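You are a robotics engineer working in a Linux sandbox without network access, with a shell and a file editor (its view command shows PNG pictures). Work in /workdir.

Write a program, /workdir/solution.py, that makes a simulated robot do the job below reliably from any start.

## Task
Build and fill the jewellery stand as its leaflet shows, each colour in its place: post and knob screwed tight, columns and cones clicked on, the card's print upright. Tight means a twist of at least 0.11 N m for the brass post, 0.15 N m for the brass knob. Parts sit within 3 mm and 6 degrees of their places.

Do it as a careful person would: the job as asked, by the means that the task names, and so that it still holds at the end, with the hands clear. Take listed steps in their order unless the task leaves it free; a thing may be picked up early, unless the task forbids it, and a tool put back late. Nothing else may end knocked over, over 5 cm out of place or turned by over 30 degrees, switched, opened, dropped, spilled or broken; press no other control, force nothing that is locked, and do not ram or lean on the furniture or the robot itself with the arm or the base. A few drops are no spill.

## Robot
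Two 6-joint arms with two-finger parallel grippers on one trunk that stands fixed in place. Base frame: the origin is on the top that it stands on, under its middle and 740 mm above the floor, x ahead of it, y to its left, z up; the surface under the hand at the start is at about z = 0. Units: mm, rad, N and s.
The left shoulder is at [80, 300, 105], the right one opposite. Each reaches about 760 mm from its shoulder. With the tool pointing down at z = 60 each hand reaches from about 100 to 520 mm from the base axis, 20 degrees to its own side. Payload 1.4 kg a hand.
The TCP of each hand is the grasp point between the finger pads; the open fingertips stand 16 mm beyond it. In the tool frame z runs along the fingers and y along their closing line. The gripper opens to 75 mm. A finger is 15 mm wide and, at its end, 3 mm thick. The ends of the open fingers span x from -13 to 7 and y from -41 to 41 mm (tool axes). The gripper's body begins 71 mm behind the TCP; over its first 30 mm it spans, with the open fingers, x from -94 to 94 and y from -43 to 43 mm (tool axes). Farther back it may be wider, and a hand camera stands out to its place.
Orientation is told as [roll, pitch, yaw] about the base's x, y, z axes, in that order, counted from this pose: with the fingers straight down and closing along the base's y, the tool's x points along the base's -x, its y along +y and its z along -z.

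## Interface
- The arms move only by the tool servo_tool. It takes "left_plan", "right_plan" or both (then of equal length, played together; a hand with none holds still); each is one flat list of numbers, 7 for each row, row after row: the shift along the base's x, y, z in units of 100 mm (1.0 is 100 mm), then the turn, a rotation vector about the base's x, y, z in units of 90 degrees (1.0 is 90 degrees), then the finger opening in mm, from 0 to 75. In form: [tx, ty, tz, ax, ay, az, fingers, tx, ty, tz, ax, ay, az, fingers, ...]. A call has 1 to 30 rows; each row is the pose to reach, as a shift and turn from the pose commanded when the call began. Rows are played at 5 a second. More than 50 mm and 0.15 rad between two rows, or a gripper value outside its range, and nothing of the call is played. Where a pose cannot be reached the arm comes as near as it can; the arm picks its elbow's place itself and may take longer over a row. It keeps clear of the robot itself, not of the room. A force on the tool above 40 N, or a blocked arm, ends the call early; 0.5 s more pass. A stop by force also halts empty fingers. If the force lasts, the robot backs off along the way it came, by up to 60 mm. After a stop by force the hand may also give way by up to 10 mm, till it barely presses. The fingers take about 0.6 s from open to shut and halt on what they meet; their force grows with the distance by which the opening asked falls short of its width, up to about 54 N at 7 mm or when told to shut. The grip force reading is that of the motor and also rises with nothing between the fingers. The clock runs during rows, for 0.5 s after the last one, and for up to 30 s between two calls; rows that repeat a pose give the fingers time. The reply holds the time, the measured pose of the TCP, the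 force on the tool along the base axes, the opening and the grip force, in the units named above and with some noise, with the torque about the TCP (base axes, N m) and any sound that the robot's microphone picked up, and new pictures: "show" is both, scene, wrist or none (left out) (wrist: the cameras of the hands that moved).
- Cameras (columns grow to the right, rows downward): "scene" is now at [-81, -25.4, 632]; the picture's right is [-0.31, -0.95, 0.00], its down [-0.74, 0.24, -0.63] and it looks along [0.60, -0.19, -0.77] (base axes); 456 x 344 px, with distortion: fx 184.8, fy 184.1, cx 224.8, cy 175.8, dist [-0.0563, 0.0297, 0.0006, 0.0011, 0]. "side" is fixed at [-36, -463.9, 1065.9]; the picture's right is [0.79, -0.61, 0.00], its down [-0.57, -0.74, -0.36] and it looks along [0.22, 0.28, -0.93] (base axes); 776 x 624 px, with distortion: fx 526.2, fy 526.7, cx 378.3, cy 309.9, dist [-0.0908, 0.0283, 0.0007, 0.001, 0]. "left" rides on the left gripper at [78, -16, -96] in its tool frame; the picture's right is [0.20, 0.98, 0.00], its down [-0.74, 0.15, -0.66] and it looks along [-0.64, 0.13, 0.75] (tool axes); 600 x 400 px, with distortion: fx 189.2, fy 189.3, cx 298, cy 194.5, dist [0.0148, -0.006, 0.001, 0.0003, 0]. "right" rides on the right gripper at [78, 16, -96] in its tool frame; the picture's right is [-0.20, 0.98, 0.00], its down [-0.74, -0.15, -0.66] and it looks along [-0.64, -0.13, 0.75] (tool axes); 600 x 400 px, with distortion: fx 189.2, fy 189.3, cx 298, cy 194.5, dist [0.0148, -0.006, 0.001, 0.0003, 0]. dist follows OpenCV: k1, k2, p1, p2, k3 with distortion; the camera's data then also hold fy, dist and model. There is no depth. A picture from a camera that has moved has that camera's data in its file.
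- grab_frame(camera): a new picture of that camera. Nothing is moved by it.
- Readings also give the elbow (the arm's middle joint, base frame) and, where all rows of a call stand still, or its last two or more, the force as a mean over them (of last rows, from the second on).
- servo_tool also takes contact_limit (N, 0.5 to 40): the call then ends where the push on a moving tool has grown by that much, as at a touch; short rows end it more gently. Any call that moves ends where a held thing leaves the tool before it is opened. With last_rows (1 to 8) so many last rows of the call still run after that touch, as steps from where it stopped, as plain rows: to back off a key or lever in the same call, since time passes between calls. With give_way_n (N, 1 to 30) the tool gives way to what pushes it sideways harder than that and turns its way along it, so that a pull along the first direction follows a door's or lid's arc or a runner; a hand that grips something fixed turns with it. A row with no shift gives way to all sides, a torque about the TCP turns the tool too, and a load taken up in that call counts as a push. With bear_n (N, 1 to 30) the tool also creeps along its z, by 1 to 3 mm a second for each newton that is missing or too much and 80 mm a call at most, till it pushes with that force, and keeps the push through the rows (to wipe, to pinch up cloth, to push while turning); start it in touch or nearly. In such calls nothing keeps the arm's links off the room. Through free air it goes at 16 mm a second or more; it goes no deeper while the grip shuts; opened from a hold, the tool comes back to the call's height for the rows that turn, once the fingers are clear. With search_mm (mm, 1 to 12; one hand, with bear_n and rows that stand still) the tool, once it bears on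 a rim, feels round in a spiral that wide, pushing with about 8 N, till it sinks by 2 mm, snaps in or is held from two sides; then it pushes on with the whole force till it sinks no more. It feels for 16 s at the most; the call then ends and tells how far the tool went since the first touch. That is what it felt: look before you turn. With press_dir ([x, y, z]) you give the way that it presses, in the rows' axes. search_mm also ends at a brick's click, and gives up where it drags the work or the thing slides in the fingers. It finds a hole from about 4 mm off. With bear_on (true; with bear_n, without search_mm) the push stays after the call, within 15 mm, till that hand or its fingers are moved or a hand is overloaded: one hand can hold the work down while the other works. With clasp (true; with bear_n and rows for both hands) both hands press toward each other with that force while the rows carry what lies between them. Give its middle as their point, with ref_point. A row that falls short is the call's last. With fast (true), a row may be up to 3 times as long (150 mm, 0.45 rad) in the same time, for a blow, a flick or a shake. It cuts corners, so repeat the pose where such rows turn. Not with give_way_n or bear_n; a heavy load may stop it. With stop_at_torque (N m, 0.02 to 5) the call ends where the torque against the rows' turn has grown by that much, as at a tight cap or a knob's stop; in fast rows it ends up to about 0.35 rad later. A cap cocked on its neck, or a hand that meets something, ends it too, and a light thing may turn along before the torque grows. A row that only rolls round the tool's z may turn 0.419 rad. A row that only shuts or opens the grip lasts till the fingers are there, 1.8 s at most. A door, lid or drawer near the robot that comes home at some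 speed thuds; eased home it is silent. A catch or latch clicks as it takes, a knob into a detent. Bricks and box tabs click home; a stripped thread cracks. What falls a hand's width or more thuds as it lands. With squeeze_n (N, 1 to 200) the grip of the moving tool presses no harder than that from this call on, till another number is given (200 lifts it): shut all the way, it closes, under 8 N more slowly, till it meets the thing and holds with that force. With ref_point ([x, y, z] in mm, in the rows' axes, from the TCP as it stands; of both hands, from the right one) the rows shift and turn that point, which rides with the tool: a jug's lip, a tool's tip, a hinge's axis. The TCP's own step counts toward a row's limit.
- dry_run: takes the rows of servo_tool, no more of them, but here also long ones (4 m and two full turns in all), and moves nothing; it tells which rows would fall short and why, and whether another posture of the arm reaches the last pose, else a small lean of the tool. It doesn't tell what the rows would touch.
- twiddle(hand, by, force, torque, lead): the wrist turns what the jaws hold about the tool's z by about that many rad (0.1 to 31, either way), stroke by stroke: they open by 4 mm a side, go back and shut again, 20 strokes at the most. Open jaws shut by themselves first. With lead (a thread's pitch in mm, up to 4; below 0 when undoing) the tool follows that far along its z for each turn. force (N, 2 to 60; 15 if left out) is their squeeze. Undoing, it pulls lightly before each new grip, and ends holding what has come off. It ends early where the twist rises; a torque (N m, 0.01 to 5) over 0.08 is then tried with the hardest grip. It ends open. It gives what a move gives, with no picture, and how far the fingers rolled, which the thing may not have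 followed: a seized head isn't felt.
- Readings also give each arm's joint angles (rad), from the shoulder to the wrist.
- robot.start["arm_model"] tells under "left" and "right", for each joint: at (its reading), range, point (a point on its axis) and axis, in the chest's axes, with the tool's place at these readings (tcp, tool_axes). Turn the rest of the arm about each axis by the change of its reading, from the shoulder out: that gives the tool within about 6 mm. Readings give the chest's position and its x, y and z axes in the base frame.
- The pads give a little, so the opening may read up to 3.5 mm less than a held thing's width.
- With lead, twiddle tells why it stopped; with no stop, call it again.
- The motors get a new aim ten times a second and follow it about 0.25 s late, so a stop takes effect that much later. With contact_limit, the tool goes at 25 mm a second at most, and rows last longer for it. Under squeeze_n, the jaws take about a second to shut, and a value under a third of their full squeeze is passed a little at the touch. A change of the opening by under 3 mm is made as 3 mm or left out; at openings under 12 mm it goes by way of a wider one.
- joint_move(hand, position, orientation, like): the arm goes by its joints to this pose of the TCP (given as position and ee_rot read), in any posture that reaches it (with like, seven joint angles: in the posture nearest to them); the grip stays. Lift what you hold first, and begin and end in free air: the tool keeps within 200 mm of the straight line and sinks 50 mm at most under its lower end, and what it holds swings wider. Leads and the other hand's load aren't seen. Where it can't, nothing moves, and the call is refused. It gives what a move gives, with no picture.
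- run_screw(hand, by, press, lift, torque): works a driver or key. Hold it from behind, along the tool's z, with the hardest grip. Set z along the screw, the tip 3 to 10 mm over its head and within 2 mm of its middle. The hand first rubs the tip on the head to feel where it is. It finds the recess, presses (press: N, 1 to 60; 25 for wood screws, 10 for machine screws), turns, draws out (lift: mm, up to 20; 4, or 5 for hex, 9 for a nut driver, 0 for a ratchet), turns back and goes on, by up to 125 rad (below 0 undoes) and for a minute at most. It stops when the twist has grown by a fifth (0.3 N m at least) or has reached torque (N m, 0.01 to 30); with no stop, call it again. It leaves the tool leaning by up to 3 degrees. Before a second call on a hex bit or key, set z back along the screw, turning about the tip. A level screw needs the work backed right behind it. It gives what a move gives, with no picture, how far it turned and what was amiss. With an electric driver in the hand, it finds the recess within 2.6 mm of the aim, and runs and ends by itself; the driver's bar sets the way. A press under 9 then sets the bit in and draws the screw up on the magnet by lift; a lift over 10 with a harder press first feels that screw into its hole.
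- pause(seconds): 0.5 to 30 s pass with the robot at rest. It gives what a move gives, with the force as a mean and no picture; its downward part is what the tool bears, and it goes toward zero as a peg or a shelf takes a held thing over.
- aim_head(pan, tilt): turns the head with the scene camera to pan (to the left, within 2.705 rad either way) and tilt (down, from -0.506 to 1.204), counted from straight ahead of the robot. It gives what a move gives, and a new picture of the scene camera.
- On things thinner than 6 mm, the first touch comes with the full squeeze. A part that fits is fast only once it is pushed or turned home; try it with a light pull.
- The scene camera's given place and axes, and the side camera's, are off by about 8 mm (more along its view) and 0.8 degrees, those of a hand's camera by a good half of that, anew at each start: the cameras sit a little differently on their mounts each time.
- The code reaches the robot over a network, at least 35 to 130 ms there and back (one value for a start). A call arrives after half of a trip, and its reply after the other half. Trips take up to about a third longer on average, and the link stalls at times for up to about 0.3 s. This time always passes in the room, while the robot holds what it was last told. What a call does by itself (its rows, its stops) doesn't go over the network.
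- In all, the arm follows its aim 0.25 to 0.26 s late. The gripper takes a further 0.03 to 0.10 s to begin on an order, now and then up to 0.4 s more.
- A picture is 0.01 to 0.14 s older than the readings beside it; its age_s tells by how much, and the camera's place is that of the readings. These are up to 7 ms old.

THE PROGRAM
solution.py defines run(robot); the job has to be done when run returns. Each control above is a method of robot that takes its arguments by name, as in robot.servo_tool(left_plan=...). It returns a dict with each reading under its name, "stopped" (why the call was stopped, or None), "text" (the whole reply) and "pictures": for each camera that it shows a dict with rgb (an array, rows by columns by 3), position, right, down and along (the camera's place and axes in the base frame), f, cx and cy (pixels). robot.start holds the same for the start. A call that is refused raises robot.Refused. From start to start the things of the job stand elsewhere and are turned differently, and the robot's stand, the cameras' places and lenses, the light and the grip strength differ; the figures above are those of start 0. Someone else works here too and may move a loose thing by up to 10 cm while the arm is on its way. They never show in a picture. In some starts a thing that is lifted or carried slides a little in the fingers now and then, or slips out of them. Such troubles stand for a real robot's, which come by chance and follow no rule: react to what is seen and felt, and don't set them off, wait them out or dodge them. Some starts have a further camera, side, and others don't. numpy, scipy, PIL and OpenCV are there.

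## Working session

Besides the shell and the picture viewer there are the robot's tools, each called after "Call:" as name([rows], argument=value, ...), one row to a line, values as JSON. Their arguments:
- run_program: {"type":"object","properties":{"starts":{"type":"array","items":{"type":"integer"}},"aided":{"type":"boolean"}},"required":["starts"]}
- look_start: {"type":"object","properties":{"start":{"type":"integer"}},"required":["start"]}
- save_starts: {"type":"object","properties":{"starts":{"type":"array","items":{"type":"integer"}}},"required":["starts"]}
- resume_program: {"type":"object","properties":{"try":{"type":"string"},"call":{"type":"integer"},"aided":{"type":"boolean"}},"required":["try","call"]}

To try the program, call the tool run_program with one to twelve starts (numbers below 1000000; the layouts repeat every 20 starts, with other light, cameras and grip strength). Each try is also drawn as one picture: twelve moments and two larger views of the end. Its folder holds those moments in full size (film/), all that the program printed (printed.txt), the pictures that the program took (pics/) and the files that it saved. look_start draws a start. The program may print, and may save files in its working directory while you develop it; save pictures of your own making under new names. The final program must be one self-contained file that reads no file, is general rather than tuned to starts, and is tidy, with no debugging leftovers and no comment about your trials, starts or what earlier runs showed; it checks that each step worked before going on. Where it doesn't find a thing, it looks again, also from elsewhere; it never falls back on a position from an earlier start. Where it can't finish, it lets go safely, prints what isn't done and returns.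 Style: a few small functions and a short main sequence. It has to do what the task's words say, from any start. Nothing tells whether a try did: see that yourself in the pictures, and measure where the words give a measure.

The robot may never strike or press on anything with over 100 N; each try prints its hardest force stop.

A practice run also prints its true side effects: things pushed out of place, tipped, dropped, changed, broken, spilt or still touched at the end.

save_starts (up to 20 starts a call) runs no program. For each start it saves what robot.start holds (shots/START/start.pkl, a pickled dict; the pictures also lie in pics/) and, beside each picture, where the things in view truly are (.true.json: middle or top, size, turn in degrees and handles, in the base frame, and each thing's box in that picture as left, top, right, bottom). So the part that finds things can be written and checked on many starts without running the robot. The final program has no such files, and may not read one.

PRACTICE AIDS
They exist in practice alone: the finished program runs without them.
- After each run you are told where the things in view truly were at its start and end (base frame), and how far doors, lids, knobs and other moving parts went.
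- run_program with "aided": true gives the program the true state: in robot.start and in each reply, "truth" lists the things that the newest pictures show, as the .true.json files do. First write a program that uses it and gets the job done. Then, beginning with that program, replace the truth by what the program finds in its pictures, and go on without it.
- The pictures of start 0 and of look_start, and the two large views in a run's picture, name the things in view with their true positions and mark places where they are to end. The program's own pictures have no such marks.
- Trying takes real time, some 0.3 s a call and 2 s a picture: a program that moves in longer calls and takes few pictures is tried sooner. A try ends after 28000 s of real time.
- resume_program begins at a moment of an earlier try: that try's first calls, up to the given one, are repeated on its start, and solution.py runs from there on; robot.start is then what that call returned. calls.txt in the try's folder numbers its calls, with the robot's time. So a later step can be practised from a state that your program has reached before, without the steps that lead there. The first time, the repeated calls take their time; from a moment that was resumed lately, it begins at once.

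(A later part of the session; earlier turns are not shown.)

```bash
cd /workdir; cat src/a_geom.py src/b_shapes.py
```

```text
"""Builds and fills the jewellery stand.

The arms' readings are a few degrees off, so each arm first calibrates itself
against the marble base. Every part is then found, gripped and set down by
fitting its known outline to the pictures of the hand camera.
Lengths are in mm, angles in rad. A pose is (position, rotation matrix).
"""
import contextlib
import functools
import itertools

import cv2
import numpy as np
from scipy.linalg import block_diag
from scipy.spatial.transform import Rotation

UP = np.array([0.0, 0.0, 1.0])
EYE = np.eye(3)
ORIGIN = (np.zeros(3), EYE)


class Trouble(Exception):
    """A step did not work."""


# ---------------------------------------------------------------- geometry

def vec(*values):
    return np.array(values, float)


def unit(v):
    return v / (np.linalg.norm(v, axis=-1, keepdims=True) + 1e-12)


def rot(rotvec):
    return cv2.Rodrigues(np.asarray(rotvec, float))[0]


def rotvec(R):
    return Rotation.from_matrix(R).as_rotvec()


def about(axis, angle):
    """Rotation matrices about coordinate axis 0, 1 or 2, for an angle or an array of them."""
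    c, s = np.cos(angle), np.sin(angle)
    i, j = (axis + 1) % 3, (axis + 2) % 3
    R = np.zeros(np.shape(angle) + (3, 3))
    R[..., axis, axis] = 1
    R[..., i, i], R[..., j, j], R[..., j, i], R[..., i, j] = c, c, s, -s
    return R


def wrap(angle):
    return (angle + np.pi) % (2 * np.pi) - np.pi


def compose(a, b):
    return a[0] + a[1] @ b[0], a[1] @ b[1]


def inverse(a):
    return -a[1].T @ a[0], a[1].T


def apply(pose, points):
    return np.asarray(points, float) @ pose[1].T + pose[0]


def nudged(pose, change):
    """The pose shifted by change[:3] and turned about its own origin by change[3:]."""
    return pose[0] + change[:3], rot(change[3:]) @ pose[1]


def difference(a, b):
    return np.r_[a[0] - b[0], rotvec(a[1] @ b[1].T)]


def slopes(function, size, step=1e-5):
    """Jacobian of a function at the zero vector of this size."""
    at_zero = function(np.zeros(size))
    return np.array([(function(e * step) - at_zero) / step for e in np.eye(size)]).T


def lifted(pose, height):
    return pose[0] + UP * height, pose[1]


def yaw_of(R):
    return np.arctan2(R[1, 0], R[0, 0])


def hand_axes(yaw, lean):
    """Tool axes with the camera behind the fingers as seen along yaw, the fingertips leaning forward."""
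    return about(2, yaw) @ about(1, np.pi - np.asarray(lean))


def heading(R):
    """Yaw and lean of tool axes."""
    return np.arctan2(-R[0, 1], R[1, 1]), np.arctan2(-R[2, 0], -R[2, 2])
import pickle #D
np.set_printoptions(precision=1, suppress=True, linewidth=200, legacy='1.25') #D
def say(*a): print(*a, file=open('dbg.txt', 'a')) #D
SC = vec(1, 1, 1, 1e3, 1e3, 1e3) #D
def brief(r, s='right'): return 't%.0f F%s M%s w%.1f f%.0f %s' % (r['time'], r[s+'_force'], r[s+'_moment'], r[s+'_grip_width'], r[s+'_grip_force'], ' '.join(l for l in r['text'].split('\n') if not l.startswith(('left_', 'right_', 'chest', 'head', 'time')) and 'allow a turn' not in l)[:200]) #D
def flat(x): return ('T', x.name, [k for k, v in globals().items() if v is x.shape][:1], x.tint, x.pose) if isinstance(x, Thing) else [flat(y) for y in x] if isinstance(x, list) else x #D
def keep(tag, view, **k): pickle.dump((tag, view.arm.reply['time'], {**view.picture, 'rgb': cv2.imencode('.png', view.picture['rgb'])[1]}, view.pose, cv2.imencode('.png', np.uint8(view.free))[1], {n: flat(x) for n, x in k.items()}), open('views.pkl', 'ab')) #D

# ---------------------------------------------------------------- the kit

class Lathe:
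    """A round part: its profile and that of its bore, each as (radius, height) from the foot up."""

    def __init__(self, profile, bore=()):
        self.profile, self.bore, self.step = np.array(profile, float), np.reshape(bore, (-1, 2)), 1.5
        self.radius, self.height = self.profile.max(0)
        self.walls = np.array([(*a, *b) for a, b in zip(self.profile, self.profile[1:]) if b[1] > a[1]])

    def depth(self, eye, points, grow=0.0):
        """After how many lengths the rays from the eye to the points meet the part (in its own frame); inf if never."""
        (x, y, z), (dx, dy, dz), (r0, z0, r1, z1) = eye, (points - eye + 1e-9).T[..., None], self.walls.T
        slope = (r1 - r0) / (z1 - z0)
        r, dr = r0 + grow + slope * (z - z0), slope * dz
        a, b, c = dx * dx + dy * dy - dr * dr, x * dx + y * dy - r * dr, x * x + y * y - r * r
        first, last = np.sort([(z0 - z) / dz, (z1 - z) / dz], 0)
        square = b * b - a * c
        side = np.where(square > 0, (-b - np.sqrt(np.abs(square))) / a, np.inf)
        t = np.where((a * first + 2 * b) * first + c <= 0, first, side)
        t = np.where((t >= first) & (t <= last) & (t > 0), t, np.inf).min(1)
        across = (self.bore[:, 1] - z) / dz
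        through = (np.hypot(x + across * dx, y + across * dy) <= self.bore[:, 0] - grow).all(1) & bool(self.bore.size)
        return np.where(through, np.inf, t)

    def distance(self, points):
        rho, z = np.hypot(points[..., :1], points[..., 1:2]), points[..., 2:]
        radii, levels = self.profile.T
        aside = np.maximum(rho - np.maximum(radii[1:], radii[:-1]), 0)
        return np.hypot(aside, np.maximum(np.maximum(levels[:-1] - z, z - levels[1:]), 0)).min(-1)

    def balls(self):
        """Small balls (x, y, z, radius) that stand for its surface."""
        a = np.linspace(0, 2 * np.pi, 4 + int(self.radius / 3), endpoint=False)
        rims = np.vstack([np.linspace(wall[:2], wall[2:], 2 + int((wall[3] - wall[1]) / 14)) for wall in self.walls])
        return np.vstack([np.c_[r * np.cos(a), r * np.sin(a), z + 0 * a, 0 * a] for r, z in rims])

    def outline(self, eye, step=1.5):
        """Points of the outline seen from the eye, and their outward normals; but for a bored part's glossy underside."""
        facing, away = np.arctan2(eye[1], eye[0]), np.hypot(eye[0], eye[1])
        points, tangents = [], []
        for r, z in np.vstack([self.profile, self.bore]):
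            a = facing + np.linspace(0, 2 * np.pi, max(10 if r > 5 or not self.bore.size else 40, int(2 * np.pi * r / step)), endpoint=False)
            points.append(np.c_[r * np.cos(a), r * np.sin(a), z + 0 * a])
            tangents.append(np.c_[-np.sin(a), np.cos(a), 0 * a])
        for (r0, z0), (r1, z1) in zip(self.profile, self.profile[1:]):
            slope = (r1 - r0) / max(z1 - z0, 1e-6)
            reach, n = r0 + slope * (eye[2] - z0), int((z1 - z0) / step)
            if n and abs(reach) < away:
                z = z0 + (z1 - z0) * (np.arange(n) + 0.5) / n
                r = r0 + slope * (z - z0)
                for a in facing + np.arccos(reach / away) * vec(1, -1):
                    points.append(np.c_[r * np.cos(a), r * np.sin(a), z])
                    tangents.append(np.tile([slope * np.cos(a), slope * np.sin(a), 1], (n, 1)))
        points = np.vstack(points)
        normals = unit(np.cross(points - eye, np.vstack(tangents)))
        ahead, behind = (self.depth(eye, points + s * normals) < np.inf for s in (0.25, -0.25))
        normals[ahead] *= -1
        mirroring = bool(self.bore.size) & (np.hypot(*points.T[:2]) > max(self.radius - 3.5, 20)) & (normals[:, 2] < -0.3)
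        mirroring &= (normals * points)[:, :2].sum(1) > 0
        keep = (ahead != behind) & ~mirroring
        return points[keep], normals[keep]


class Block:
    """A box standing on its foot, with chamfers along its top and bottom."""

    def __init__(self, length, width, low, high, chamfer=0.0):
        self.half, self.low, self.height, self.chamfer = vec(length, width) / 2, low, high, chamfer
        self.radius, self.step = np.linalg.norm(self.half), max(1.5, length / 100)

    def distance(self, points):
        inside = np.clip(points, np.r_[-self.half, self.low], np.r_[self.half, self.height])
        return np.linalg.norm(points - inside, axis=-1)

    def balls(self):
        xs = np.linspace(-self.half[0], self.half[0], 7)
        return np.array(list(itertools.product(xs, [0], np.linspace(self.low, self.height, 4), [self.half[1]])))

    def depth(self, eye, points, grow=0.0):
        ray = points - eye + 1e-9
        a = (np.r_[-self.half - grow, self.low] - eye) / ray
        b = (np.r_[self.half + grow, self.height + grow] - eye) / ray
        enter, leave = np.minimum(a, b).max(1), np.maximum(a, b).min(1)
        return np.where((enter < leave) & (leave > 0), enter, np.inf)

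    def outline(self, eye, step=1.5):
        c, points, normals = self.chamfer, [], []
        for axis, sign in itertools.product((0, 1), (1, -1)):
            out, along, half = sign * EYE[axis], EYE[1 - axis], self.half[axis]
            corners = np.array([(half - c, self.low), (half, self.low + c),
                                (half, self.height - c), (half - c, self.height)])
            d, z = corners[np.argmax((corners[:, 0] - eye @ out) / (eye[2] - corners[:, 1]))]
            end = self.half[1 - axis] - 2 * c - 1
            line = d * out + z * UP + np.arange(-end, end, step)[:, None] * along
            normal = unit(np.cross(line - eye, along))
            points.append(line)
            normals.append(normal * np.sign(normal @ out)[:, None])
        for corner in itertools.product((1, -1), (1, -1)):
            z = np.arange(self.low + c + 1, self.height - c - 1, step)
            line = np.c_[np.tile(self.half * corner, (len(z), 1)), z]
            normal = unit(np.cross(line - eye, UP))
            normal *= np.sign(normal[:, :2] @ (self.half * corner))[:, None]
            free = self.depth(eye, line + 0.25 * normal) == np.inf
            points.append(line[free])
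            normals.append(normal[free])
        return np.vstack(points), np.vstack(normals)


class Jaws:
    """The edges of the fingers that a hand camera sees, in the tool frame."""
    radius, height, step = 60, 0, 1.5
    # from, to, the stretch between them that is used, outward; y counts from the pad
    EDGES = [((7.81, 1.02, 16), (7.98, 6.48, -14.87), (0.15, 0.8, 10), (0, 1, 0)),
             ((7.98, 6.48, -14.87), (8.14, 21.88, -52.25), (0.15, 0.9, 20), (0, 1, 0)),
             ((-5.19, -1.15, 10.54), (-40.49, 1.05, -28.96), (0.2, 1, 20), (0, -1, 0)),
             ((4.8, 0.8, 16), (4.8, 1, 16), (0, 1, 3), (1, 0, 1))]

    def __init__(self, opening):
        self.opening = opening

    def outline(self, eye, step=None):
        points, normals = [], []
        for (a, b, stretch, outward), mirror in itertools.product(self.EDGES, (vec(1, 1, 1), vec(1, -1, 1))):
            a, b = (mirror * (vec(0, self.opening / 2, 0) + end) for end in (a, b))
            points.append(a + np.linspace(*stretch)[:, None] * (b - a))
            normal = unit(np.cross(points[-1] - eye, b - a))
            normals.append(normal * np.sign(normal @ (mirror * outward))[:, None])
        return np.vstack(points), np.vstack(normals)


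TOP = 18.0
SLAB = Block(299.6, 169.6, 2, TOP, 2)
SLOT = Block(67.5, 13.7, 0, 11.4)
BIG_PEG = Lathe([(5.7, 0), (5.7, 17.8), (4, 19.5)])
SMALL_PEG = Lathe([(3.75, 0), (3.75, 7.9)])
STUD = Lathe([(2.95, 0), (2.95, 10.1), (2.6, 10.4)])
POST = Lathe([(10.7, 0), (10.7, 22), (7.35, 22), (7.35, 85.3), (10.55, 85.3), (10.55, 90.3), (2.65, 90.3), (2.65, 104.2)])
DISH = Lathe([(34.1, 0), (34.4, 4), (36.4, 14.2), (35.6, 15.2)], [(4.1, 0), (4.1, 2.3)])
KNOB = Lathe([(7.6, 0), (7.6, 16.8), (11.3, 16.8), (12.35, 19), (12.35, 29.6), (11.5, 30.5)])
COLUMN = Lathe([(24.7, 0), (24.7, 69), (19, 81.5)])
CONE = Lathe([(13.7, 0), (13.7, 10.5), (6.7, 10.5), (6.7, 29), (2.7, 44)])
BANGLE = Lathe([(32.9, 0), (34.2, 3), (35, 8), (34.2, 13), (32.9, 16)], [(29.6, 0), (28.4, 3), (28, 8), (28.4, 13), (29.6, 16)])
RING = Lathe([(10.8, 0), (11.55, 2.5), (11.55, 7.5), (10.8, 10)], [(9.8, 0), (8.1, 2.5), (8.1, 7.5), (9.8, 10)])
CARD = Block(60, 3, 0, 45)
BOARD = Block(92, 112, 0, 7.5)
LEAFLET = Block(418, 297, 0, 3)

# Places on the base, in its own frame: x to the right, y to the back.
POST_PLACE = vec(0, 40, TOP)
COLUMN_PLACES = [vec(-100, 35, TOP), vec(100, 35, TOP)]
CONE_PLACES = [vec(-110, -50, TOP), vec(-55, -50, TOP), vec(0, -50, TOP)]
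CARD_PLACE = vec(95, -55, TOP)


class Thing:
    """A shape of some tint at a pose."""

    def __init__(self, name, shape, tint, position=(0, 0, 0), axes=EYE):
        self.name, self.shape, self.tint = name, shape, tint
        self.pose = (np.array(position, float), axes)

    def at(self, pose):
        return Thing(self.name, self.shape, self.tint, *pose)

    def carried(self, frame):
        """This thing, given in a frame, as it stands where that frame is given."""
        return self.at(compose(frame, self.pose))

    def outline(self, eye, step=1.5):
        points, normals = self.shape.outline(apply(inverse(self.pose), eye), step)
        return apply(self.pose, points), normals @ self.pose[1].T

    def depth(self, eye, points):
        back = inverse(self.pose)
        return self.shape.depth(apply(back, eye), apply(back, points), 1.2)

    def may_hide(self, eye, other):
        """A quick test whether the two can overlap as seen from the eye."""
        rays = [apply(t.pose, UP * t.shape.height / 2) - eye for t in (self, other)]
        sizes = [np.hypot(t.shape.radius, t.shape.height / 2) + 3 for t in (self, other)]
        wide = sum(np.arcsin(min(1, size / np.linalg.norm(ray))) for size, ray in zip(sizes, rays))
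        return np.arccos(min(1, unit(rays[0]) @ unit(rays[1]))) < wide

    def distance(self, points):
        return self.shape.distance(apply(inverse(self.pose), points))

    @property
    def balls(self):
        balls = self.shape.balls()
        return np.c_[apply(self.pose, balls[:, :3]), balls[:, 3]]

    @property
    def top(self):
        return self.balls[:, 2].max()


class Part:
    """A loose thing, or several that stand together, and where it was last seen."""

    def __init__(self, *pieces, pose=None):
        self.pieces, self.pose, self.found = list(pieces), pose, pose is not None
        self.handled, self.dropped, self.phantoms = False, False, []

    def piece(self, name):
        return next((piece for piece in self.pieces if piece.name == name), None)

    def things(self):
        return [piece.carried(self.pose) for piece in self.pieces] if self.pose else []

    def lose(self):
        self.found, self.dropped = False, self.handled
        self.phantoms.append(self.pose[0])


def bare_base():
    """The pieces of the empty base, in its own frame."""
    pegs = [(BIG_PEG, p) for p in COLUMN_PLACES] + [(SMALL_PEG, p) for p in CONE_PLACES] + [(STUD, POST_PLACE)]
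    return [Thing("slab", SLAB, "light"), Thing("slot", SLOT, "brass", CARD_PLACE)] + [
        Thing("peg", shape, "brass", place) for shape, place in pegs]


def kit():
    """The loose parts, the more telling ones first."""
    holder = Part(Thing("holder", BOARD, "wood"), Thing("post", POST, "brass", (0, 31, 8)),
                  Thing("card", CARD, "light", (0, -35, 8)))
    things = [Thing("column", COLUMN, "black")] * 2 + [Thing("dish", DISH, "mint")] + [Thing("cone", CONE, "black")] * 3
    things += [Thing(tint + " bangle", BANGLE, tint) for tint in ("red", "blue", "yellow", "green", "purple")]
    things += [Thing("white bangle", BANGLE, "light"), Thing("knob", KNOB, "brass"), Thing("gold ring", RING, "brass"),
               Thing("pink ring", RING, "pink"), Thing("teal ring", RING, "teal")]
    return [holder] + [Part(thing) for thing in things]
```

```bash
cd /workdir; cat src/c_vision.py
```

```text
# ---------------------------------------------------------------- pictures

# tint: (hue, half width of its hues, least saturation)
HUES = {"brass": (38, 20, 0.3), "wood": (38, 20, 0.5), "red": (0, 14, 0.5), "yellow": (45, 16, 0.5), "green": (130, 30, 0.3),
        "blue": (220, 24, 0.35), "purple": (282, 28, 0.3), "pink": (342, 18, 0.33),
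        "teal": (172, 30, 0.15)}
# Where shadows mislead, ratios tell more: these are the weights of the logarithms of red, green and blue.
RATIOS = {"brass": vec(0.9, 0.9, -1.8), "teal": vec(-4, 4, 0), "mint": vec(-9, 9, 0)}

# One finger and the gripper's body as convex pieces, in the tool frame; y counts from the pad.
FINGER = [[(6, 0, 16), (6, 2.5, 16), (-8, 0, 14), (-8, 2.5, 14), (8, 0, -15), (8, 6.5, -15), (-30, 0, -15)],
          [(8, 0, -15), (8, 6.5, -15), (-30, 0, -15), (8, 0, -62), (8, 22, -52), (8, 23, -66),
           (-72, 0, -62), (-72, 23, -62)]]
# The mix of red, green and blue that rises most cleanly outward across the edge of a tint.
CHANNELS = {"brass": vec(-0.5, -0.2, 1), "wood": vec(0, 0, 1)}
EDGE_NOISE = 0.7    # pixels by which single edge points scatter
HALO = 0.2          # pixels by which blur makes a whole thing look larger or smaller
BODY = list(itertools.product((7, -80), (-62, 62), (-60, -85)))


def ramp(x, low, high):
    return np.clip((x - low) / (high - low), 0, 1)


def sample(image, pixels):
    flat = np.ascontiguousarray(pixels.reshape(-1, 2), np.float32)
    padded = np.resize(flat, (-(-len(flat) // 1024) + 1, 1024, 2)) if len(flat) else np.zeros((1, 1, 2), "f")
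    values = cv2.remap(image, padded, None, cv2.INTER_LINEAR, borderMode=cv2.BORDER_REPLICATE)
    return values.reshape((-1,) + image.shape[2:])[:len(flat)].reshape(pixels.shape[:-1] + image.shape[2:])


class View:
    """A picture, the pose of its camera, and which of its pixels the hand itself hides."""

    def __init__(self, picture, pose=None):
        given = np.array([picture["right"], picture["down"], picture["along"]]).T
        self.picture, self.pose = picture, pose or (np.array(picture["position"]), rot(rotvec(given)))
        self.rgb = picture["rgb"].astype(np.float32)
        self.free = np.zeros(self.rgb.shape[:2], np.float32)
        self.free[3:-3, 3:-3] = 1
        self.maps = {}

    def pixels(self, local):
        """Pixels of points given in the camera's frame."""
        p = self.picture
        k1, k2, p1, p2 = p["dist"][:4]
        depth = np.maximum(local[..., 2], 1e-3)
        x, y = local[..., 0] / depth, local[..., 1] / depth
        r2 = np.minimum(x * x + y * y, 4.5)
        k = 1 + k1 * r2 + k2 * r2 * r2
        u = p["f"] * (x * k + 2 * p1 * x * y + p2 * (r2 + 2 * x * x)) + p["cx"]
        v = p["fy"] * (y * k + p1 * (r2 + 2 * y * y) + 2 * p2 * x * y) + p["cy"]
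        return np.where(local[..., 2:] > 10, np.clip(np.stack([u, v], -1), -3000, 3000), -3000)

    def project(self, points, pose=None):
        position, axes = pose or self.pose
        return self.pixels((points - position) @ axes)

    def trace(self, points, normals):
        """Pixels of outline points, and the outline's outward directions there."""
        pixels = self.project(points)
        along = self.project(points + 0.1 * unit(np.cross(normals, points - self.pose[0]))) - pixels
        across = unit(along[:, ::-1] * [1, -1])
        outward = self.project(points + 0.1 * normals) - pixels
        return pixels, across * np.sign((across * outward).sum(1))[:, None]

    def hide_hand(self, mount, opening, margin):
        pieces = [np.array(BODY, float)]
        pieces += [(np.array(piece) + [0, opening / 2, 0]) * [1, s, 1] for piece in FINGER for s in (1, -1)]
        hidden = np.zeros(self.free.shape, np.uint8)
        for piece in pieces:
            cv2.fillConvexPoly(hidden, cv2.convexHull(np.round(self.project(piece, mount)).astype(np.int32)), 1)
        disc = cv2.getStructuringElement(cv2.MORPH_ELLIPSE, (2 * margin + 1,) * 2)
        self.free[cv2.dilate(hidden, disc) > 0] = 0

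    def balanced(self):
        """The smoothed picture with the colour cast of the grey surfaces taken out."""
        rgb = cv2.GaussianBlur(self.rgb, (0, 0), 0.6)
        high, low = rgb.max(2), rgb.min(2)
        grey = (high - low < 0.3 * high) & (high > 90) & (high < 235)
        cast = np.median(rgb[grey], 0) if grey.sum() > 500 else np.ones(3, np.float32)
        return rgb * (cast.mean() / cast)

    def likeness(self, tint):
        """A map that steps up by about 1 where a thing of this tint begins."""
        if tint not in self.maps:
            hue, saturation, value = cv2.split(cv2.cvtColor(self.balanced, cv2.COLOR_RGB2HSV))
            if tint in HUES:
                middle, width, least = HUES[tint]
                off = np.abs((hue - middle + 180) % 360 - 180)
                like = ramp(-off, -width - 8, -width) * ramp(saturation, 0.6 * least, 1.2 * least) * ramp(value, 12, 28)
                if tint in RATIOS:
                    like *= np.clip(np.log(self.balanced + 10) @ RATIOS[tint] - 0.36, 0, 2)
            elif tint == "mint":
                like = np.clip(np.log(self.balanced + 10) @ RATIOS[tint], -3, 2) * ramp(-saturation * (hue > 90), -0.5, -0.4)
            elif tint == "light":
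                like = 4.0 * np.log(value + 15) - 3 * ramp(saturation, 0.3, 0.5)
            elif tint == "black":
                like = -2.0 * np.log(np.minimum(value, 125) + 8)
            else:
                like = -3.0 * np.log(value + 15)
            self.maps[tint] = like.astype(np.float32)
        return self.maps[tint]

    def contrast(self, tint, pixels, outward, gap):
        """How well the picture shows an edge of this tint within gap pixels: from 0 to 1, 0 where hidden."""
        if (tint, gap) not in self.maps:
            self.maps[tint, gap] = cv2.GaussianBlur(self.likeness(tint), (0, 0), 0.4 * gap)
        like = self.maps[tint, gap]
        inner, outer = pixels - gap * outward, pixels + gap * outward
        step = np.clip(sample(like, inner) - sample(like, outer), -0.3, 1)
        return step * sample(self.free, inner) * sample(self.free, outer)

    def edges(self, tint, pixels, outward, reach):
        """The nearest edges of this tint across an outline: their pixels, and weights from 0 to 1."""
        offsets = np.arange(-reach - 2, reach + 2.1, 0.5)
        line = pixels[:, None] + offsets[:, None] * outward[:, None]
        sideways = 0.8 * outward[:, None, ::-1] * [1, -1]
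        rgb, like = (sum(sample(image, line + k * sideways) for k in (-1, 0, 1)) / 3
                     for image in (self.rgb, self.likeness(tint)))
        change = 0.6 * (rgb[:, 6:-2] - rgb[:, 2:-6]) + 0.4 * (rgb[:, 7:-1] - rgb[:, 1:-7])
        strength = change @ CHANNELS[tint] if tint in CHANNELS else np.linalg.norm(change, axis=2)
        step = np.minimum(np.maximum(like[:, :-8], like[:, 2:-6]) - like[:, 8:], 1)
        peak = np.zeros(strength.shape, bool)
        peak[:, 1:-1] = (strength[:, 1:-1] >= strength[:, :-2]) & (strength[:, 1:-1] > strength[:, 2:])
        offsets = offsets[4:-4]
        quality = peak * ramp(step, 0.15, 0.6) * ramp(strength, 3, 12)
        score = quality * np.sqrt(np.abs(strength)) * np.exp(-0.8 * (offsets / reach) ** 2)
        rows, best = np.arange(len(pixels)), np.clip(score.argmax(1), 1, len(offsets) - 2)
        before, top, after = (strength[rows, best + k] for k in (-1, 0, 1))
        shift = offsets[best] + 0.25 * np.clip((after - before) / np.maximum(2 * top - before - after, 1e-6), -1, 1)
        found = pixels + shift[:, None] * outward
        return found, quality[rows, best] * (sample(self.free, found) > 0.9)


def open_outline(view, thing, others=(), step=1.5):
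    """The part of a thing's outline that is in the picture, neither hidden nor set off against its own tint."""
    eye = view.pose[0]
    points, normals = thing.outline(eye, step)
    nearest, alike = np.full(len(points), np.inf), np.zeros(len(points), bool)
    for other in others:
        if other is not thing and other.may_hide(eye, thing):
            depth = other.depth(eye, points)
            alike[depth < nearest] = other.tint == thing.tint
            nearest = np.minimum(nearest, depth)
    keep = (sample(view.free, view.project(points)) > 0.9) & (nearest > 0.98) & ~alike
    return points[keep], normals[keep]


def spread(*sigmas):
    return np.diag(np.square(sigmas))


def seek(view, pieces, pose, doubt, gaps=(6, 4, 2.5, 1.5), trials=1200):
    """Random search, within the covariance doubt, for the change of pose that shows the pieces best."""
    root, best, rng = np.linalg.cholesky(doubt), np.zeros(6), np.random.default_rng(0)
    for stage, gap in enumerate(gaps):
        now = nudged(pose, best)
        changes = rng.normal(size=(trials, 6)) @ root.T * 0.45 ** stage
        changes[0], score = 0, 0
        turns = about(2, changes[:, 5]) @ about(1, changes[:, 4]) @ about(0, changes[:, 3])
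        for piece in pieces:
            points, normals = piece.carried(now).outline(view.pose[0], max(2, piece.shape.radius / 12))
            moved = (points - now[0]) @ turns.transpose(0, 2, 1) + now[0] + changes[:, None, :3]
            step = view.contrast(piece.tint, view.project(moved), view.trace(points, normals)[1], gap)
            score = score + step.sum(1) / np.sqrt(len(points) + 1)
        best = difference(nudged(now, changes[np.argmax(score)]), pose)
    return best


class Fit:
    """Lays the outlines of pieces, given in the frame pose, onto the edges of a picture.

    doubt is the covariance of pose. The result has the new pose, its change and its doubt, and for
    each piece how many of its points were open to view and how many of them match.
    """

    def __init__(self, view, pieces, pose, doubt, others=(), reaches=(5, 3, 2), start=None):
        state = np.r_[np.zeros(6) if start is None else start, np.zeros(len(pieces))]
        prior = block_diag(np.linalg.inv(doubt), np.eye(len(pieces)) / HALO ** 2)
        for reach in reaches:
            self.pose = nudged(pose, state[:6])
            things, rows = [piece.carried(self.pose) for piece in pieces], []
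            for thing in things:
                points, normals = open_outline(view, thing, things + list(others), thing.shape.step)
                pixels, outward = view.trace(points, normals)
                rows.append((points, outward) + view.edges(thing.tint, pixels, outward, reach))
            points, outward, found, weights = (np.concatenate(column) for column in zip(*rows))
            local = apply(inverse(self.pose), points)
            push = np.stack([((view.project(points + 0.01 * e) - view.project(points)) * outward).sum(1)
                             for e in EYE], 1) / 0.01
            counts = [len(row[0]) for row in rows]
            J = np.c_[push, np.cross(points - self.pose[0], push), np.repeat(np.eye(len(pieces)), counts, 0)]
            for _ in range(4):
                miss = ((view.project(apply(self.pose, local)) - found) * outward).sum(1) + J[:, 6:] @ state[6:]
                w = weights / (1 + (4 * miss / reach) ** 2) / EDGE_NOISE ** 2
                posterior = np.linalg.inv(J.T @ (J * w[:, None]) + prior)
                state = state - posterior @ (J.T @ (w * miss) + prior @ state)
                self.change, self.doubt, self.pose = state[:6], posterior[:6, :6], nudged(pose, state[:6])
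        self.halo = state[6:] #D
        matches = np.split((np.abs(miss) < 0.9) & (weights > 0.3), np.cumsum(counts)[:-1])
        self.open, self.matched = np.array(counts), np.array([m.sum() for m in matches])
        self.share = self.matched.sum() / max(self.open.sum(), 1)
        pixels_a_point = pieces[0].shape.step * view.picture["f"] / np.linalg.norm(self.pose[0] - view.pose[0])
        self.evidence = (self.matched.sum() - 0.5 * self.open.sum()) * pixels_a_point


def locate(view, pieces, pose, doubt, others=()):
    """The best of fits that begin at the pose, where a search around it ends, and nearer and farther than those."""
    fit = Fit(view, pieces, pose, doubt, others)
    ray = np.r_[unit(pose[0] - view.pose[0]), 0, 0, 0]
    ray /= np.sqrt(ray @ np.linalg.solve(doubt, ray))
    for shift in (None, 1.2, -1.2):
        if fit.share < 0.9:
            start = seek(view, pieces, pose, doubt) if shift is None else fit.change + shift * ray
            other = Fit(view, pieces, pose, doubt, others, start=start, reaches=(5, 3, 2) if shift is None else (2, 2, 2))
            fit = other if other.matched.sum() > 1.04 * fit.matched.sum() + 2 else fit
    return fit


def share_in_view(view, thing, others):
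    return len(open_outline(view, thing, others)[0]) / max(len(thing.outline(view.pose[0])[0]), 1)


def scan(view, thing, low, high, yaws=(0,), count=4):
    """The likeliest poses of a thing that stands between two corners on the table."""
    fine = float(np.clip(thing.shape.radius / 9, 2.5, 8))
    offsets = np.array([(x, y, 0) for x in np.arange(-7.5, 8) * fine for y in np.arange(-7.5, 8) * fine])
    found, like, eye = [], view.likeness(thing.tint), view.pose[0]
    for x, y in itertools.product(*(np.arange(a + 8 * fine, b + 8 * fine, 16 * fine) for a, b in zip(low, high))):
        middle = vec(x, y, thing.pose[0][2])
        pixels = view.project(middle + offsets * 1.3 + UP * thing.shape.height / 2)
        free = sample(view.free, pixels) > 0.9
        if free.mean() < 0.2 or np.linalg.norm(middle - eye) > 2.5 * eye[2] + 100:
            continue
        if thing.tint in HUES and sample(like, pixels[free]).max() < 0.3:
            continue
        for yaw in yaws:
            pose = (middle, about(2, yaw) @ thing.pose[1])
            points, normals = thing.at(pose).outline(eye, max(3, thing.shape.radius / 7))
            steps = view.contrast(thing.tint, view.project(points + offsets[:, None]), view.trace(points, normals)[1], 1.6)
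            scores = steps.mean(1)
            found.append((scores.max(), (middle + offsets[scores.argmax()], pose[1])))
    best = []
    for score, pose in sorted(found, key=lambda f: -f[0]):
        if score > 0.12 and all(np.linalg.norm(pose[0] - other[0]) > thing.shape.radius / 2 for other in best):
            best.append(pose)
    return best[:count]
```

```bash
cd /workdir; cat src/d_arm.py src/e_plan.py
```

```text
# ---------------------------------------------------------------- the arms

JOINT_RANGE = np.array([(-2.5, 2.5), (-1.536, 2.06), (0.035, 3.054), (-1.536, 1.536), (-1.536, 1.536), (-2.06, 2.06)])
STIFFNESS = vec(80, 80, 80, 10, 10, 10) * 1000    # of the joints, in N mm a rad
UPPER_ARM, FOREARM, FOREARM_ANGLE = 264.0, np.hypot(60, 245), np.arctan2(60, 245)
WRIST, TCP = 74.0, vec(44, 0, 166.2)
# An arm's errors: offset and play of each joint, sag of three joints, shift and turn of the tool.
ARM_ERRORS = np.r_[[0] * 6, -0.0027, 0, 0, -0.001, -0.0015, -0.003, [0] * 9]
ARM_DOUBT = np.r_[[0.025] * 6, 0.001, 0.0015, 0.0015, 0.002, 0.002, 0.004, 0.006, 0.006, 0.015, [1.5] * 3, [0.005] * 3]


def forward(q):
    """Pose of the TCP from the arm's foot, for one set of joint angles or an array of them."""
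    q1, q2, q3, q4, q5, q6 = np.moveaxis(q, -1, 0)
    links = [(UPPER_ARM, q2), (FOREARM, q2 + q3 - FOREARM_ANGLE), (WRIST, q2 + q3 + q4)]
    out, up = 20 + sum(n * np.sin(a) for n, a in links), 105 + sum(n * np.cos(a) for n, a in links)
    R = about(2, q1) @ about(1, q2 + q3 + q4) @ about(0, q5) @ about(2, q6)
    return np.stack([out * np.cos(q1), out * np.sin(q1), up], -1) + R @ TCP, R


def backward(position, R):
    """Joint angles for a pose from the arm's foot, or for an array of poses; nan where it is too far."""
    x, y, z = np.moveaxis(position - R @ TCP, -1, 0)
    q1 = np.arctan2(y, x)
    M = about(2, -q1) @ R
    pitch = np.arctan2(M[..., 0, 2], M[..., 2, 2]) % (2 * np.pi)
    out, up = np.hypot(x, y) - 20 - WRIST * np.sin(pitch), z - 105 - WRIST * np.cos(pitch)
    cosine = (out ** 2 + up ** 2 - UPPER_ARM ** 2 - FOREARM ** 2) / (2 * UPPER_ARM * FOREARM)
    bend = np.arccos(np.where(np.abs(cosine) < 1, cosine, np.nan))
    q2 = np.arctan2(out, up) - np.arctan2(FOREARM * np.sin(bend), UPPER_ARM + FOREARM * np.cos(bend))
    q3 = bend + FOREARM_ANGLE
    q5, q6 = -np.arcsin(np.clip(M[..., 1, 2], -1, 1)), np.arctan2(M[..., 1, 0], M[..., 1, 1])
    return np.stack([q1, q2, q3, pitch - q2 - q3, q5, q6], -1)


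def leeway(q):
    """How far joint angles are from the nearest limit or a stretched elbow; below 0 where out of reach."""
    room = np.minimum(q - JOINT_RANGE[:, 0], JOINT_RANGE[:, 1] - q).min(-1)
    return np.nan_to_num(np.minimum(room, (q[..., 2] - FOREARM_ANGLE - 0.3) / 3), nan=-1)


def friction(q):
    """How far each joint stays behind its aim."""
    return vec(6.5, 7 + 0.03 * np.hypot(*forward(q)[0][:2]), 14, 10, 8.5, 8) / 1000


def joint_errors(q, sense, errors):
    """What is to be added to the readings q; sense tells which way each joint last moved."""
    elbow, forearm, hand = (np.sin(q[..., 1:n].sum(-1)) for n in (2, 3, 4))
    zero = 0 * elbow
    sag = np.stack([zero, errors[12] * (elbow + forearm - 1), errors[13] * (forearm - 1), errors[14] * hand, zero, zero], -1)
    return errors[:6] + errors[6:12] * sense + sag


def spaced(aims, pace, count=None):
    """Aims along the way through these, at most pace mm and a small turn apart; or so many of them."""
    fine = np.vstack([aims[0]] + [np.linspace(a, b, 25)[1:] for a, b in zip(aims, aims[1:])])
    positions, axes = forward(fine)
    turns = np.linalg.norm(np.diff(axes, axis=0), axis=(1, 2)) / np.sqrt(2)
    length = np.cumsum(np.maximum(np.linalg.norm(np.diff(positions, axis=0), axis=1) / pace, turns / 0.125) + 1e-9)
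    marks = np.linspace(0, length[-1], 1 + (count or 1 + int(length[-1])))[1:]
    return list(np.array([np.interp(marks, np.r_[0, length], joint) for joint in fine.T]).T)


class Arm:
    """One arm: where it truly is, and moves that allow for its errors and its friction."""

    def __init__(self, robot, side):
        self.robot, self.side = robot, side
        self.foot = vec(60, 300 if side == "left" else -300, 0)
        self.errors, self.opening, self.clicks = ARM_ERRORS, 75, 0
        self.held = self.gripped = None    # the thing in the tool frame: as last seen, and as it was taken
        self.note(robot.start)
        self.aim, self.bias = self.q.copy(), np.zeros(6)
        self.mount = compose(inverse(self.read_pose), View(robot.start["pictures"][side]).pose)

    def note(self, reply):
        roll, pitch, yaw = reply[self.side + "_ee_rot"]
        R = about(2, yaw) @ about(1, pitch) @ about(0, roll) @ about(1, np.pi)
        self.read_pose = (np.array(reply[self.side + "_position"], float), R)
        self.q = backward(self.read_pose[0] - self.foot, R)
        self.width, self.reply = reply[self.side + "_grip_width"], reply
        self.clicks += "snap" in reply["text"]
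        return reply

    @property
    def sense(self):
        return np.clip((self.aim - self.bias - self.q) / 0.008, -1, 1)

    def pose_at(self, q, sense=0.0, errors=None):
        """The tool's true pose at these readings."""
        errors = self.errors if errors is None else errors
        position, R = forward(q + joint_errors(q, sense, errors))
        return self.foot + position + R @ errors[15:18], R @ rot(errors[18:])

    @property
    def pose(self):
        return self.pose_at(self.q, self.sense)

    @property
    def angles(self):
        """The readings without the joints' play."""
        return self.q + self.errors[6:12] * self.sense

    def joints_for(self, pose):
        """The angles at which the tool truly has this pose, or these poses."""
        R = pose[1] @ rot(self.errors[18:]).T
        q = backward(pose[0] - self.foot - R @ self.errors[15:18], R)
        return q - joint_errors(q, 0, self.errors)

    def plan(self, aims):
        steps = [difference(forward(aim), forward(self.aim)) for aim in aims]
        rows = [np.r_[step[:3] / 100, step[3:] / (np.pi / 2), self.opening] for step in steps]
        return {self.side + "_plan": np.concatenate(rows).tolist()}

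    def can_go(self, corners, beyond):
        """Whether the robot finds this way, and then these readings, within reach and clear of itself."""
        aims = spaced([self.aim] + corners, 40, 30 - len(beyond)) + list(beyond)
        return not np.isnan(aims).any() and "short" not in self.robot.dry_run(**self.plan(aims))["text"]

    def send(self, aims, pace=40.0, rest=1, **options):
        """Plays these aims of the joints as rows, at pace mm a row at most."""
        rows = spaced([self.aim] + aims, pace) + [aims[-1]] * rest
        while rows:
            now, rows = rows[:30], rows[30:]
            wanted = {key: value for key, value in options.items() if key != "show" or not rows}
            reply = self.note(self.robot.servo_tool(**self.plan(now), **wanted))
            self.aim = now[-1]
            if reply["stopped"] or "out of reach" in reply["text"]:
                say("  STOP", brief(reply, self.side)) #D
                self.forget_aim()
                if "torque" in str(reply["stopped"]):
                    break
                if reply["stopped"] or len(rows) > rest or np.abs(aims[-1] - self.q).max() > 0.08:
                    raise Trouble(reply["stopped"] or "the arm fell short")
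                break
        return reply

    def forget_aim(self):
        """After the robot has changed the aim by itself, puts the aim where the arm is."""
        position, orientation, like = (self.reply[self.side + key] for key in ("_position", "_ee_rot", "_joint angles"))
        self.aim = self.q
        with contextlib.suppress(self.robot.Refused):
            self.note(self.robot.joint_move(hand=self.side, position=position, orientation=orientation, like=like))

    def follow(self, path, touch=False, **options):
        """Goes through these readings, each joint's aim ahead by its friction; in free air it learns what is left."""
        aims, at, way = [self.aim], self.angles, np.zeros(6)
        for q in path:
            moves = np.abs(q - at) > 0.002
            way, at = np.where(moves, np.sign(q - at), way), np.where(moves, q, at)
            aims.append(np.where(moves, q + self.bias + way * (friction(q) - self.errors[6:12]), aims[-1]))
        reply = self.send(aims[1:], **options)
        if not touch and self.aim is aims[-1]:
            self.bias = np.clip(self.bias + 0.6 * np.abs(way) * (at - self.angles), -0.03, 0.03)
        return reply

    def line(self, pose, step=8.0):
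        """Readings along the straight way to a pose."""
        change = difference(pose, self.pose)
        count = 1 + int(max(np.linalg.norm(change[:3]) / step, np.linalg.norm(change[3:]) / 0.08))
        poses = [nudged(self.pose, change * k / count) for k in range(1, count + 1)]
        path = self.joints_for(stacked(poses))
        if leeway(path).min() < -0.02:
            raise Trouble("a pose is out of reach")
        return path

    def slide(self, pose, **options):
        return self.follow(self.line(pose), **options)

    def miss(self, pose, point=(0, 0, 0)):
        """How far a point of the tool is from where it would be at this pose."""
        return apply(self.pose, point) - apply(pose, point)

    def settle(self, pose, point=(0, 0, 0), within=0.9):
        """Corrects the tool's place till a point of it is where it would be at this pose."""
        for i in range(5):
            if np.linalg.norm(self.miss(pose, point) * [1, 1, 0.5]) < within:
                break
            self.slide(pose)
        say("  settled", i, self.miss(pose, point), self.bias * 1000) #D

    def exert(self, q, point=(0, 0, 0), force=0.0, torque=0.0):
        """At these readings, presses a point of the tool straight down (N) and twists it clockwise (N m)."""
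        def work(change):
            moved = forward(q + change)
            return -force * apply(moved, point)[2] - 1000 * torque * difference(moved, forward(q))[5]

        return self.send([q + self.bias + slopes(work, 6) / STIFFNESS], pace=6, rest=3)

    def relax(self, **options):
        return self.send([self.q + self.bias], **options)

    def grip(self, opening, **options):
        self.opening = opening
        return self.send([self.aim], rest=3, **options)

    def balls(self, opening=None):
        """Balls (x, y, z, radius) that stand for the hand and what it holds, in the tool frame."""
        balls = [(x, y, -88, 20) for x in (-74, -44, -13) for y in (-40, 0, 40)]
        balls += [(-44, 0, z, 38) for z in (-125, -165, -205)] + [(30, 0, -108, 16), (78, self.mount[0][1], -103, 25)]
        for z, count in ((14, 2), (5, 3), (-6, 4), (-18, 4), (-33, 4), (-50, 4)):
            r = np.interp(-z, (-16, 15, 52), (2.5, 6.5, 22)) / 2
            y = (self.opening if opening is None else opening) / 2 + r
            balls += [(x, s * y, z, r) for x in np.linspace(7 - r, 0.9 * z - 20.6 + r, count) for s in (1, -1)]
        return np.array(balls, float)

    def view(self):
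        """The hand camera's picture in the last reply, or a new one."""
        pictures = self.reply["pictures"] or self.robot.grab_frame(camera=self.side)["pictures"]
        view = View(pictures[self.side], compose(self.pose, self.mount))
        view.hide_hand(self.mount, self.width, 4)
        view.arm, view.q, view.sense = self, self.q, self.sense
        return view

    def camera_at(self, view, errors=None):
        return compose(self.pose_at(view.q, view.sense, errors), self.mount)

    def fit_mount(self, views):
        """Finds where the camera sits on the hand from how the open fingers show in these views."""
        jaws, doubt = [Thing("jaws", Jaws(self.width), "dark")], spread(3, 3, 3, 0.005, 0.005, 0.005)
        bare = [View(view.picture, self.mount) for view in views]
        start = np.median([seek(view, jaws, ORIGIN, doubt, (3, 2, 1.5)) for view in bare], 0)
        fits = [Fit(view, jaws, ORIGIN, doubt, reaches=(3, 2, 2), start=start) for view in bare]
        change = np.average([fit.change for fit in fits], 0, [fit.share ** 4 + 1e-9 for fit in fits])
        self.mount = compose(inverse(nudged(ORIGIN, change)), self.mount)
        for view in views:
            view.hide_hand(self.mount, self.width, 4)


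class Gauge:
    """A Kalman filter over the base's place and the errors of both arms, fed with the hand cameras' pictures."""

    def __init__(self, arms):
        self.arms, self.base = arms, None
        self.doubt = spread(0, 0, 0, *ARM_DOUBT, *ARM_DOUBT)

    def guess_base(self, pose):
        self.base, self.doubt[:3], self.doubt[:, :3] = pose, 0, 0
        self.doubt[:3, :3] = spread(15, 15, 0.03)

    def changed(self, change):
        base = nudged(self.base, vec(change[0], change[1], 0, 0, 0, change[2]))
        return base, {arm: arm.errors + part for arm, part in zip(self.arms, np.split(change[3:], 2))}

    def measure(self, view, pieces, others=(), landmark=None):
        """Fits the base in a view, or else pieces that stand about at the pose landmark, and learns from it.

        Returns their pose as this view shows it, or None.
        """
        arm, pose = view.arm, landmark or self.base
        camera = view.pose = arm.camera_at(view)

        def apparent(change):
            base, errors = self.changed(change[6:])
            true = nudged(arm.camera_at(view, errors[arm]), change[:6])
            return difference(compose(compose(camera, inverse(true)), landmark or base), pose)

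        self.doubt[:3, :3] += spread(0.3, 0.3, 0.0015)
        shake, H = np.split(slopes(apparent, 6 + len(self.doubt)), [6], axis=1)
        doubt = H @ self.doubt @ H.T + shake @ spread(0.7, 0.7, 0.7, 0.003, 0.003, 0.003) @ shake.T
        if landmark:
            doubt += spread(3, 3, 3, 0.05, 0.05, 0.05)
        fit = Fit(view, pieces, pose, doubt, others) if np.trace(doubt[:3, :3]) < 5 ** 2 else None
        if not self.convincing(fit, doubt):
            fit = Fit(view, pieces, pose, doubt, others, start=seek(view, pieces, pose, doubt))
        say("  gauge", pieces[0].name, self.convincing(fit, doubt), fit.matched.sum(), fit.open.sum(), fit.change * SC) #D
        if not self.convincing(fit, doubt):
            keep("gauge", view, pieces=pieces, pose=pose, doubt=doubt, others=others) #D
            return None
        gain = self.doubt @ H.T @ np.linalg.inv(doubt)
        self.doubt = self.doubt - gain @ (doubt - fit.doubt) @ gain.T
        self.base, errors = self.changed(gain @ fit.change)
        for each in self.arms:
            each.errors = errors[each]
        view.pose = arm.camera_at(view)
        return compose(compose(view.pose, inverse(camera)), fit.pose)

    @staticmethod
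    def convincing(fit, doubt):
        if not fit or fit.matched[0] < 25 or (len(fit.matched) > 1 and fit.matched[1:].sum() < 25):
            return False
        return fit.share > 0.45 and fit.change @ np.linalg.solve(doubt, fit.change) < 60


# ---------------------------------------------------------------- ways through the air

def stacked(poses):
    return tuple(np.array(column) for column in zip(*poses))


def level(v):
    return v * [1, 1, 0]


def clearance(poses, balls, things, floor=0.0):
    """For each pose, the least gap between the balls that it carries and the things or the table; 40 at most."""
    centres = poses[0][:, None] + balls[:, :3] @ poses[1].transpose(0, 2, 1)
    radii = np.broadcast_to(balls[:, 3], centres.shape[:2])
    gaps = np.minimum(centres[..., 2] - radii - floor, 40)
    for thing in things:
        size = np.hypot(thing.shape.radius, thing.shape.height / 2) + 40 + radii
        near = ((centres - apply(thing.pose, UP * thing.shape.height / 2)) ** 2).sum(-1) < size ** 2
        if near.any():
            gaps[near] = np.minimum(gaps[near], thing.distance(centres[near]) - radii[near])
    return gaps.min(1)


def raised(arm, pose, height):
    """Readings for the pose lifted to a height; it leans out and draws in as much as that takes."""
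    out, radius = unit(level(pose[0] - arm.foot)), np.linalg.norm(level(pose[0] - arm.foot))
    options = sorted(itertools.product(np.arange(0, 1.2, 0.07), np.linspace(0, 1, 6)), key=sum)
    poses = [(arm.foot + out * max(radius + pull * (260 - radius), 190) + UP * max(pose[0][2], height),
              rot(-tilt * np.cross(UP, out)) @ pose[1]) for tilt, pull in options]
    q = arm.joints_for(stacked(poses))
    return q[np.argmax(np.minimum(leeway(q), 0.06))]


def route(arm, goal, things, ceiling):
    """The corners of a low way to the goal that passes over the ceiling, and how much room it lacks among the things."""
    balls = np.vstack([arm.balls(), arm.held.balls]) if arm.held else arm.balls()
    best = None, np.inf
    for height in ceiling + balls[:, 2].max() + np.arange(0, 250, 40):
        corners = [raised(arm, pose, height) for pose in (arm.pose, goal) if pose[0][2] < height]
        corners = [arm.q] + corners + [arm.joints_for(goal)]
        if np.isnan(corners).any():
            continue
        poses = arm.pose_at(np.array([arm.q] + spaced(corners, 8)))
        gaps = clearance(poses, balls, things)
        gone = np.r_[0, np.cumsum(np.linalg.norm(np.diff(poses[0], axis=0), axis=1))]
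        wanted = np.minimum(np.minimum(gaps[0] + 0.15 * gone, gaps[-1] + 0.15 * (gone[-1] - gone)), 25)
        lack = (wanted - gaps).max() + 1000 * (gaps.min() < 0.3 * min(gaps[0], gaps[-1]) - 2)
        if lack < best[1] - 2:
            best = corners[1:], lack
        if lack < 2:
            break
    return best


def viewpoints(arm, target, things, turn, lean, height):
    """Free tool poses with the target in clear view of the camera, those most like the one described first."""
    options = np.array(list(itertools.product(np.arange(-4, 5) * 0.3, np.arange(-4, 5) * 0.13, np.arange(-3, 4) * 25)))
    options = options[np.argsort(((options / [0.6, 0.2, 50]) ** 2).sum(1))] + [turn, lean, height]
    yaws, leans, heights = options[:, 0] + np.arctan2(*(target - arm.foot)[1::-1]), options[:, 1], options[:, 2]
    back = (heights - target[2]) * np.tan(np.minimum(leans, 0.9) + 0.33)
    R = hand_axes(yaws, leans)
    positions = np.c_[target[0] - back * np.cos(yaws), target[1] - back * np.sin(yaws), heights] - R @ arm.mount[0]
    usable = leeway(arm.joints_for((positions, R))) > 0.06
    balls = np.vstack([arm.balls(), arm.held.balls]) if arm.held else arm.balls()
    return (pose for pose in zip(positions[usable], R[usable]) if clearance(stacked([pose]), balls, things)[0] > 25)


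def stance_costs(arm, poses, rise, opening, things):
    """What speaks against each of these tool poses when it is come to from rise above; 100 rules it out."""
    poses = stacked(poses)
    low, high = (arm.joints_for(lifted(poses, height)) for height in (0, rise))
    room = np.minimum(leeway(low), leeway(high))
    gaps = np.min([clearance(lifted(poses, height), arm.balls(opening), things, -100)
                   for height in np.linspace(0, rise, 4)], 0)
    return (0.5 * np.nan_to_num(low[:, 5]) ** 2 + 0.03 * np.maximum(18 - gaps, 0) ** 2 + 100 * (gaps < 1)
            + 30 * np.maximum(0.14 - room, 0) + 100 * (room < 0.04))


def ranked(poses, costs):
    return [poses[i] for i in np.argsort(costs) if costs[i] < 100]
```

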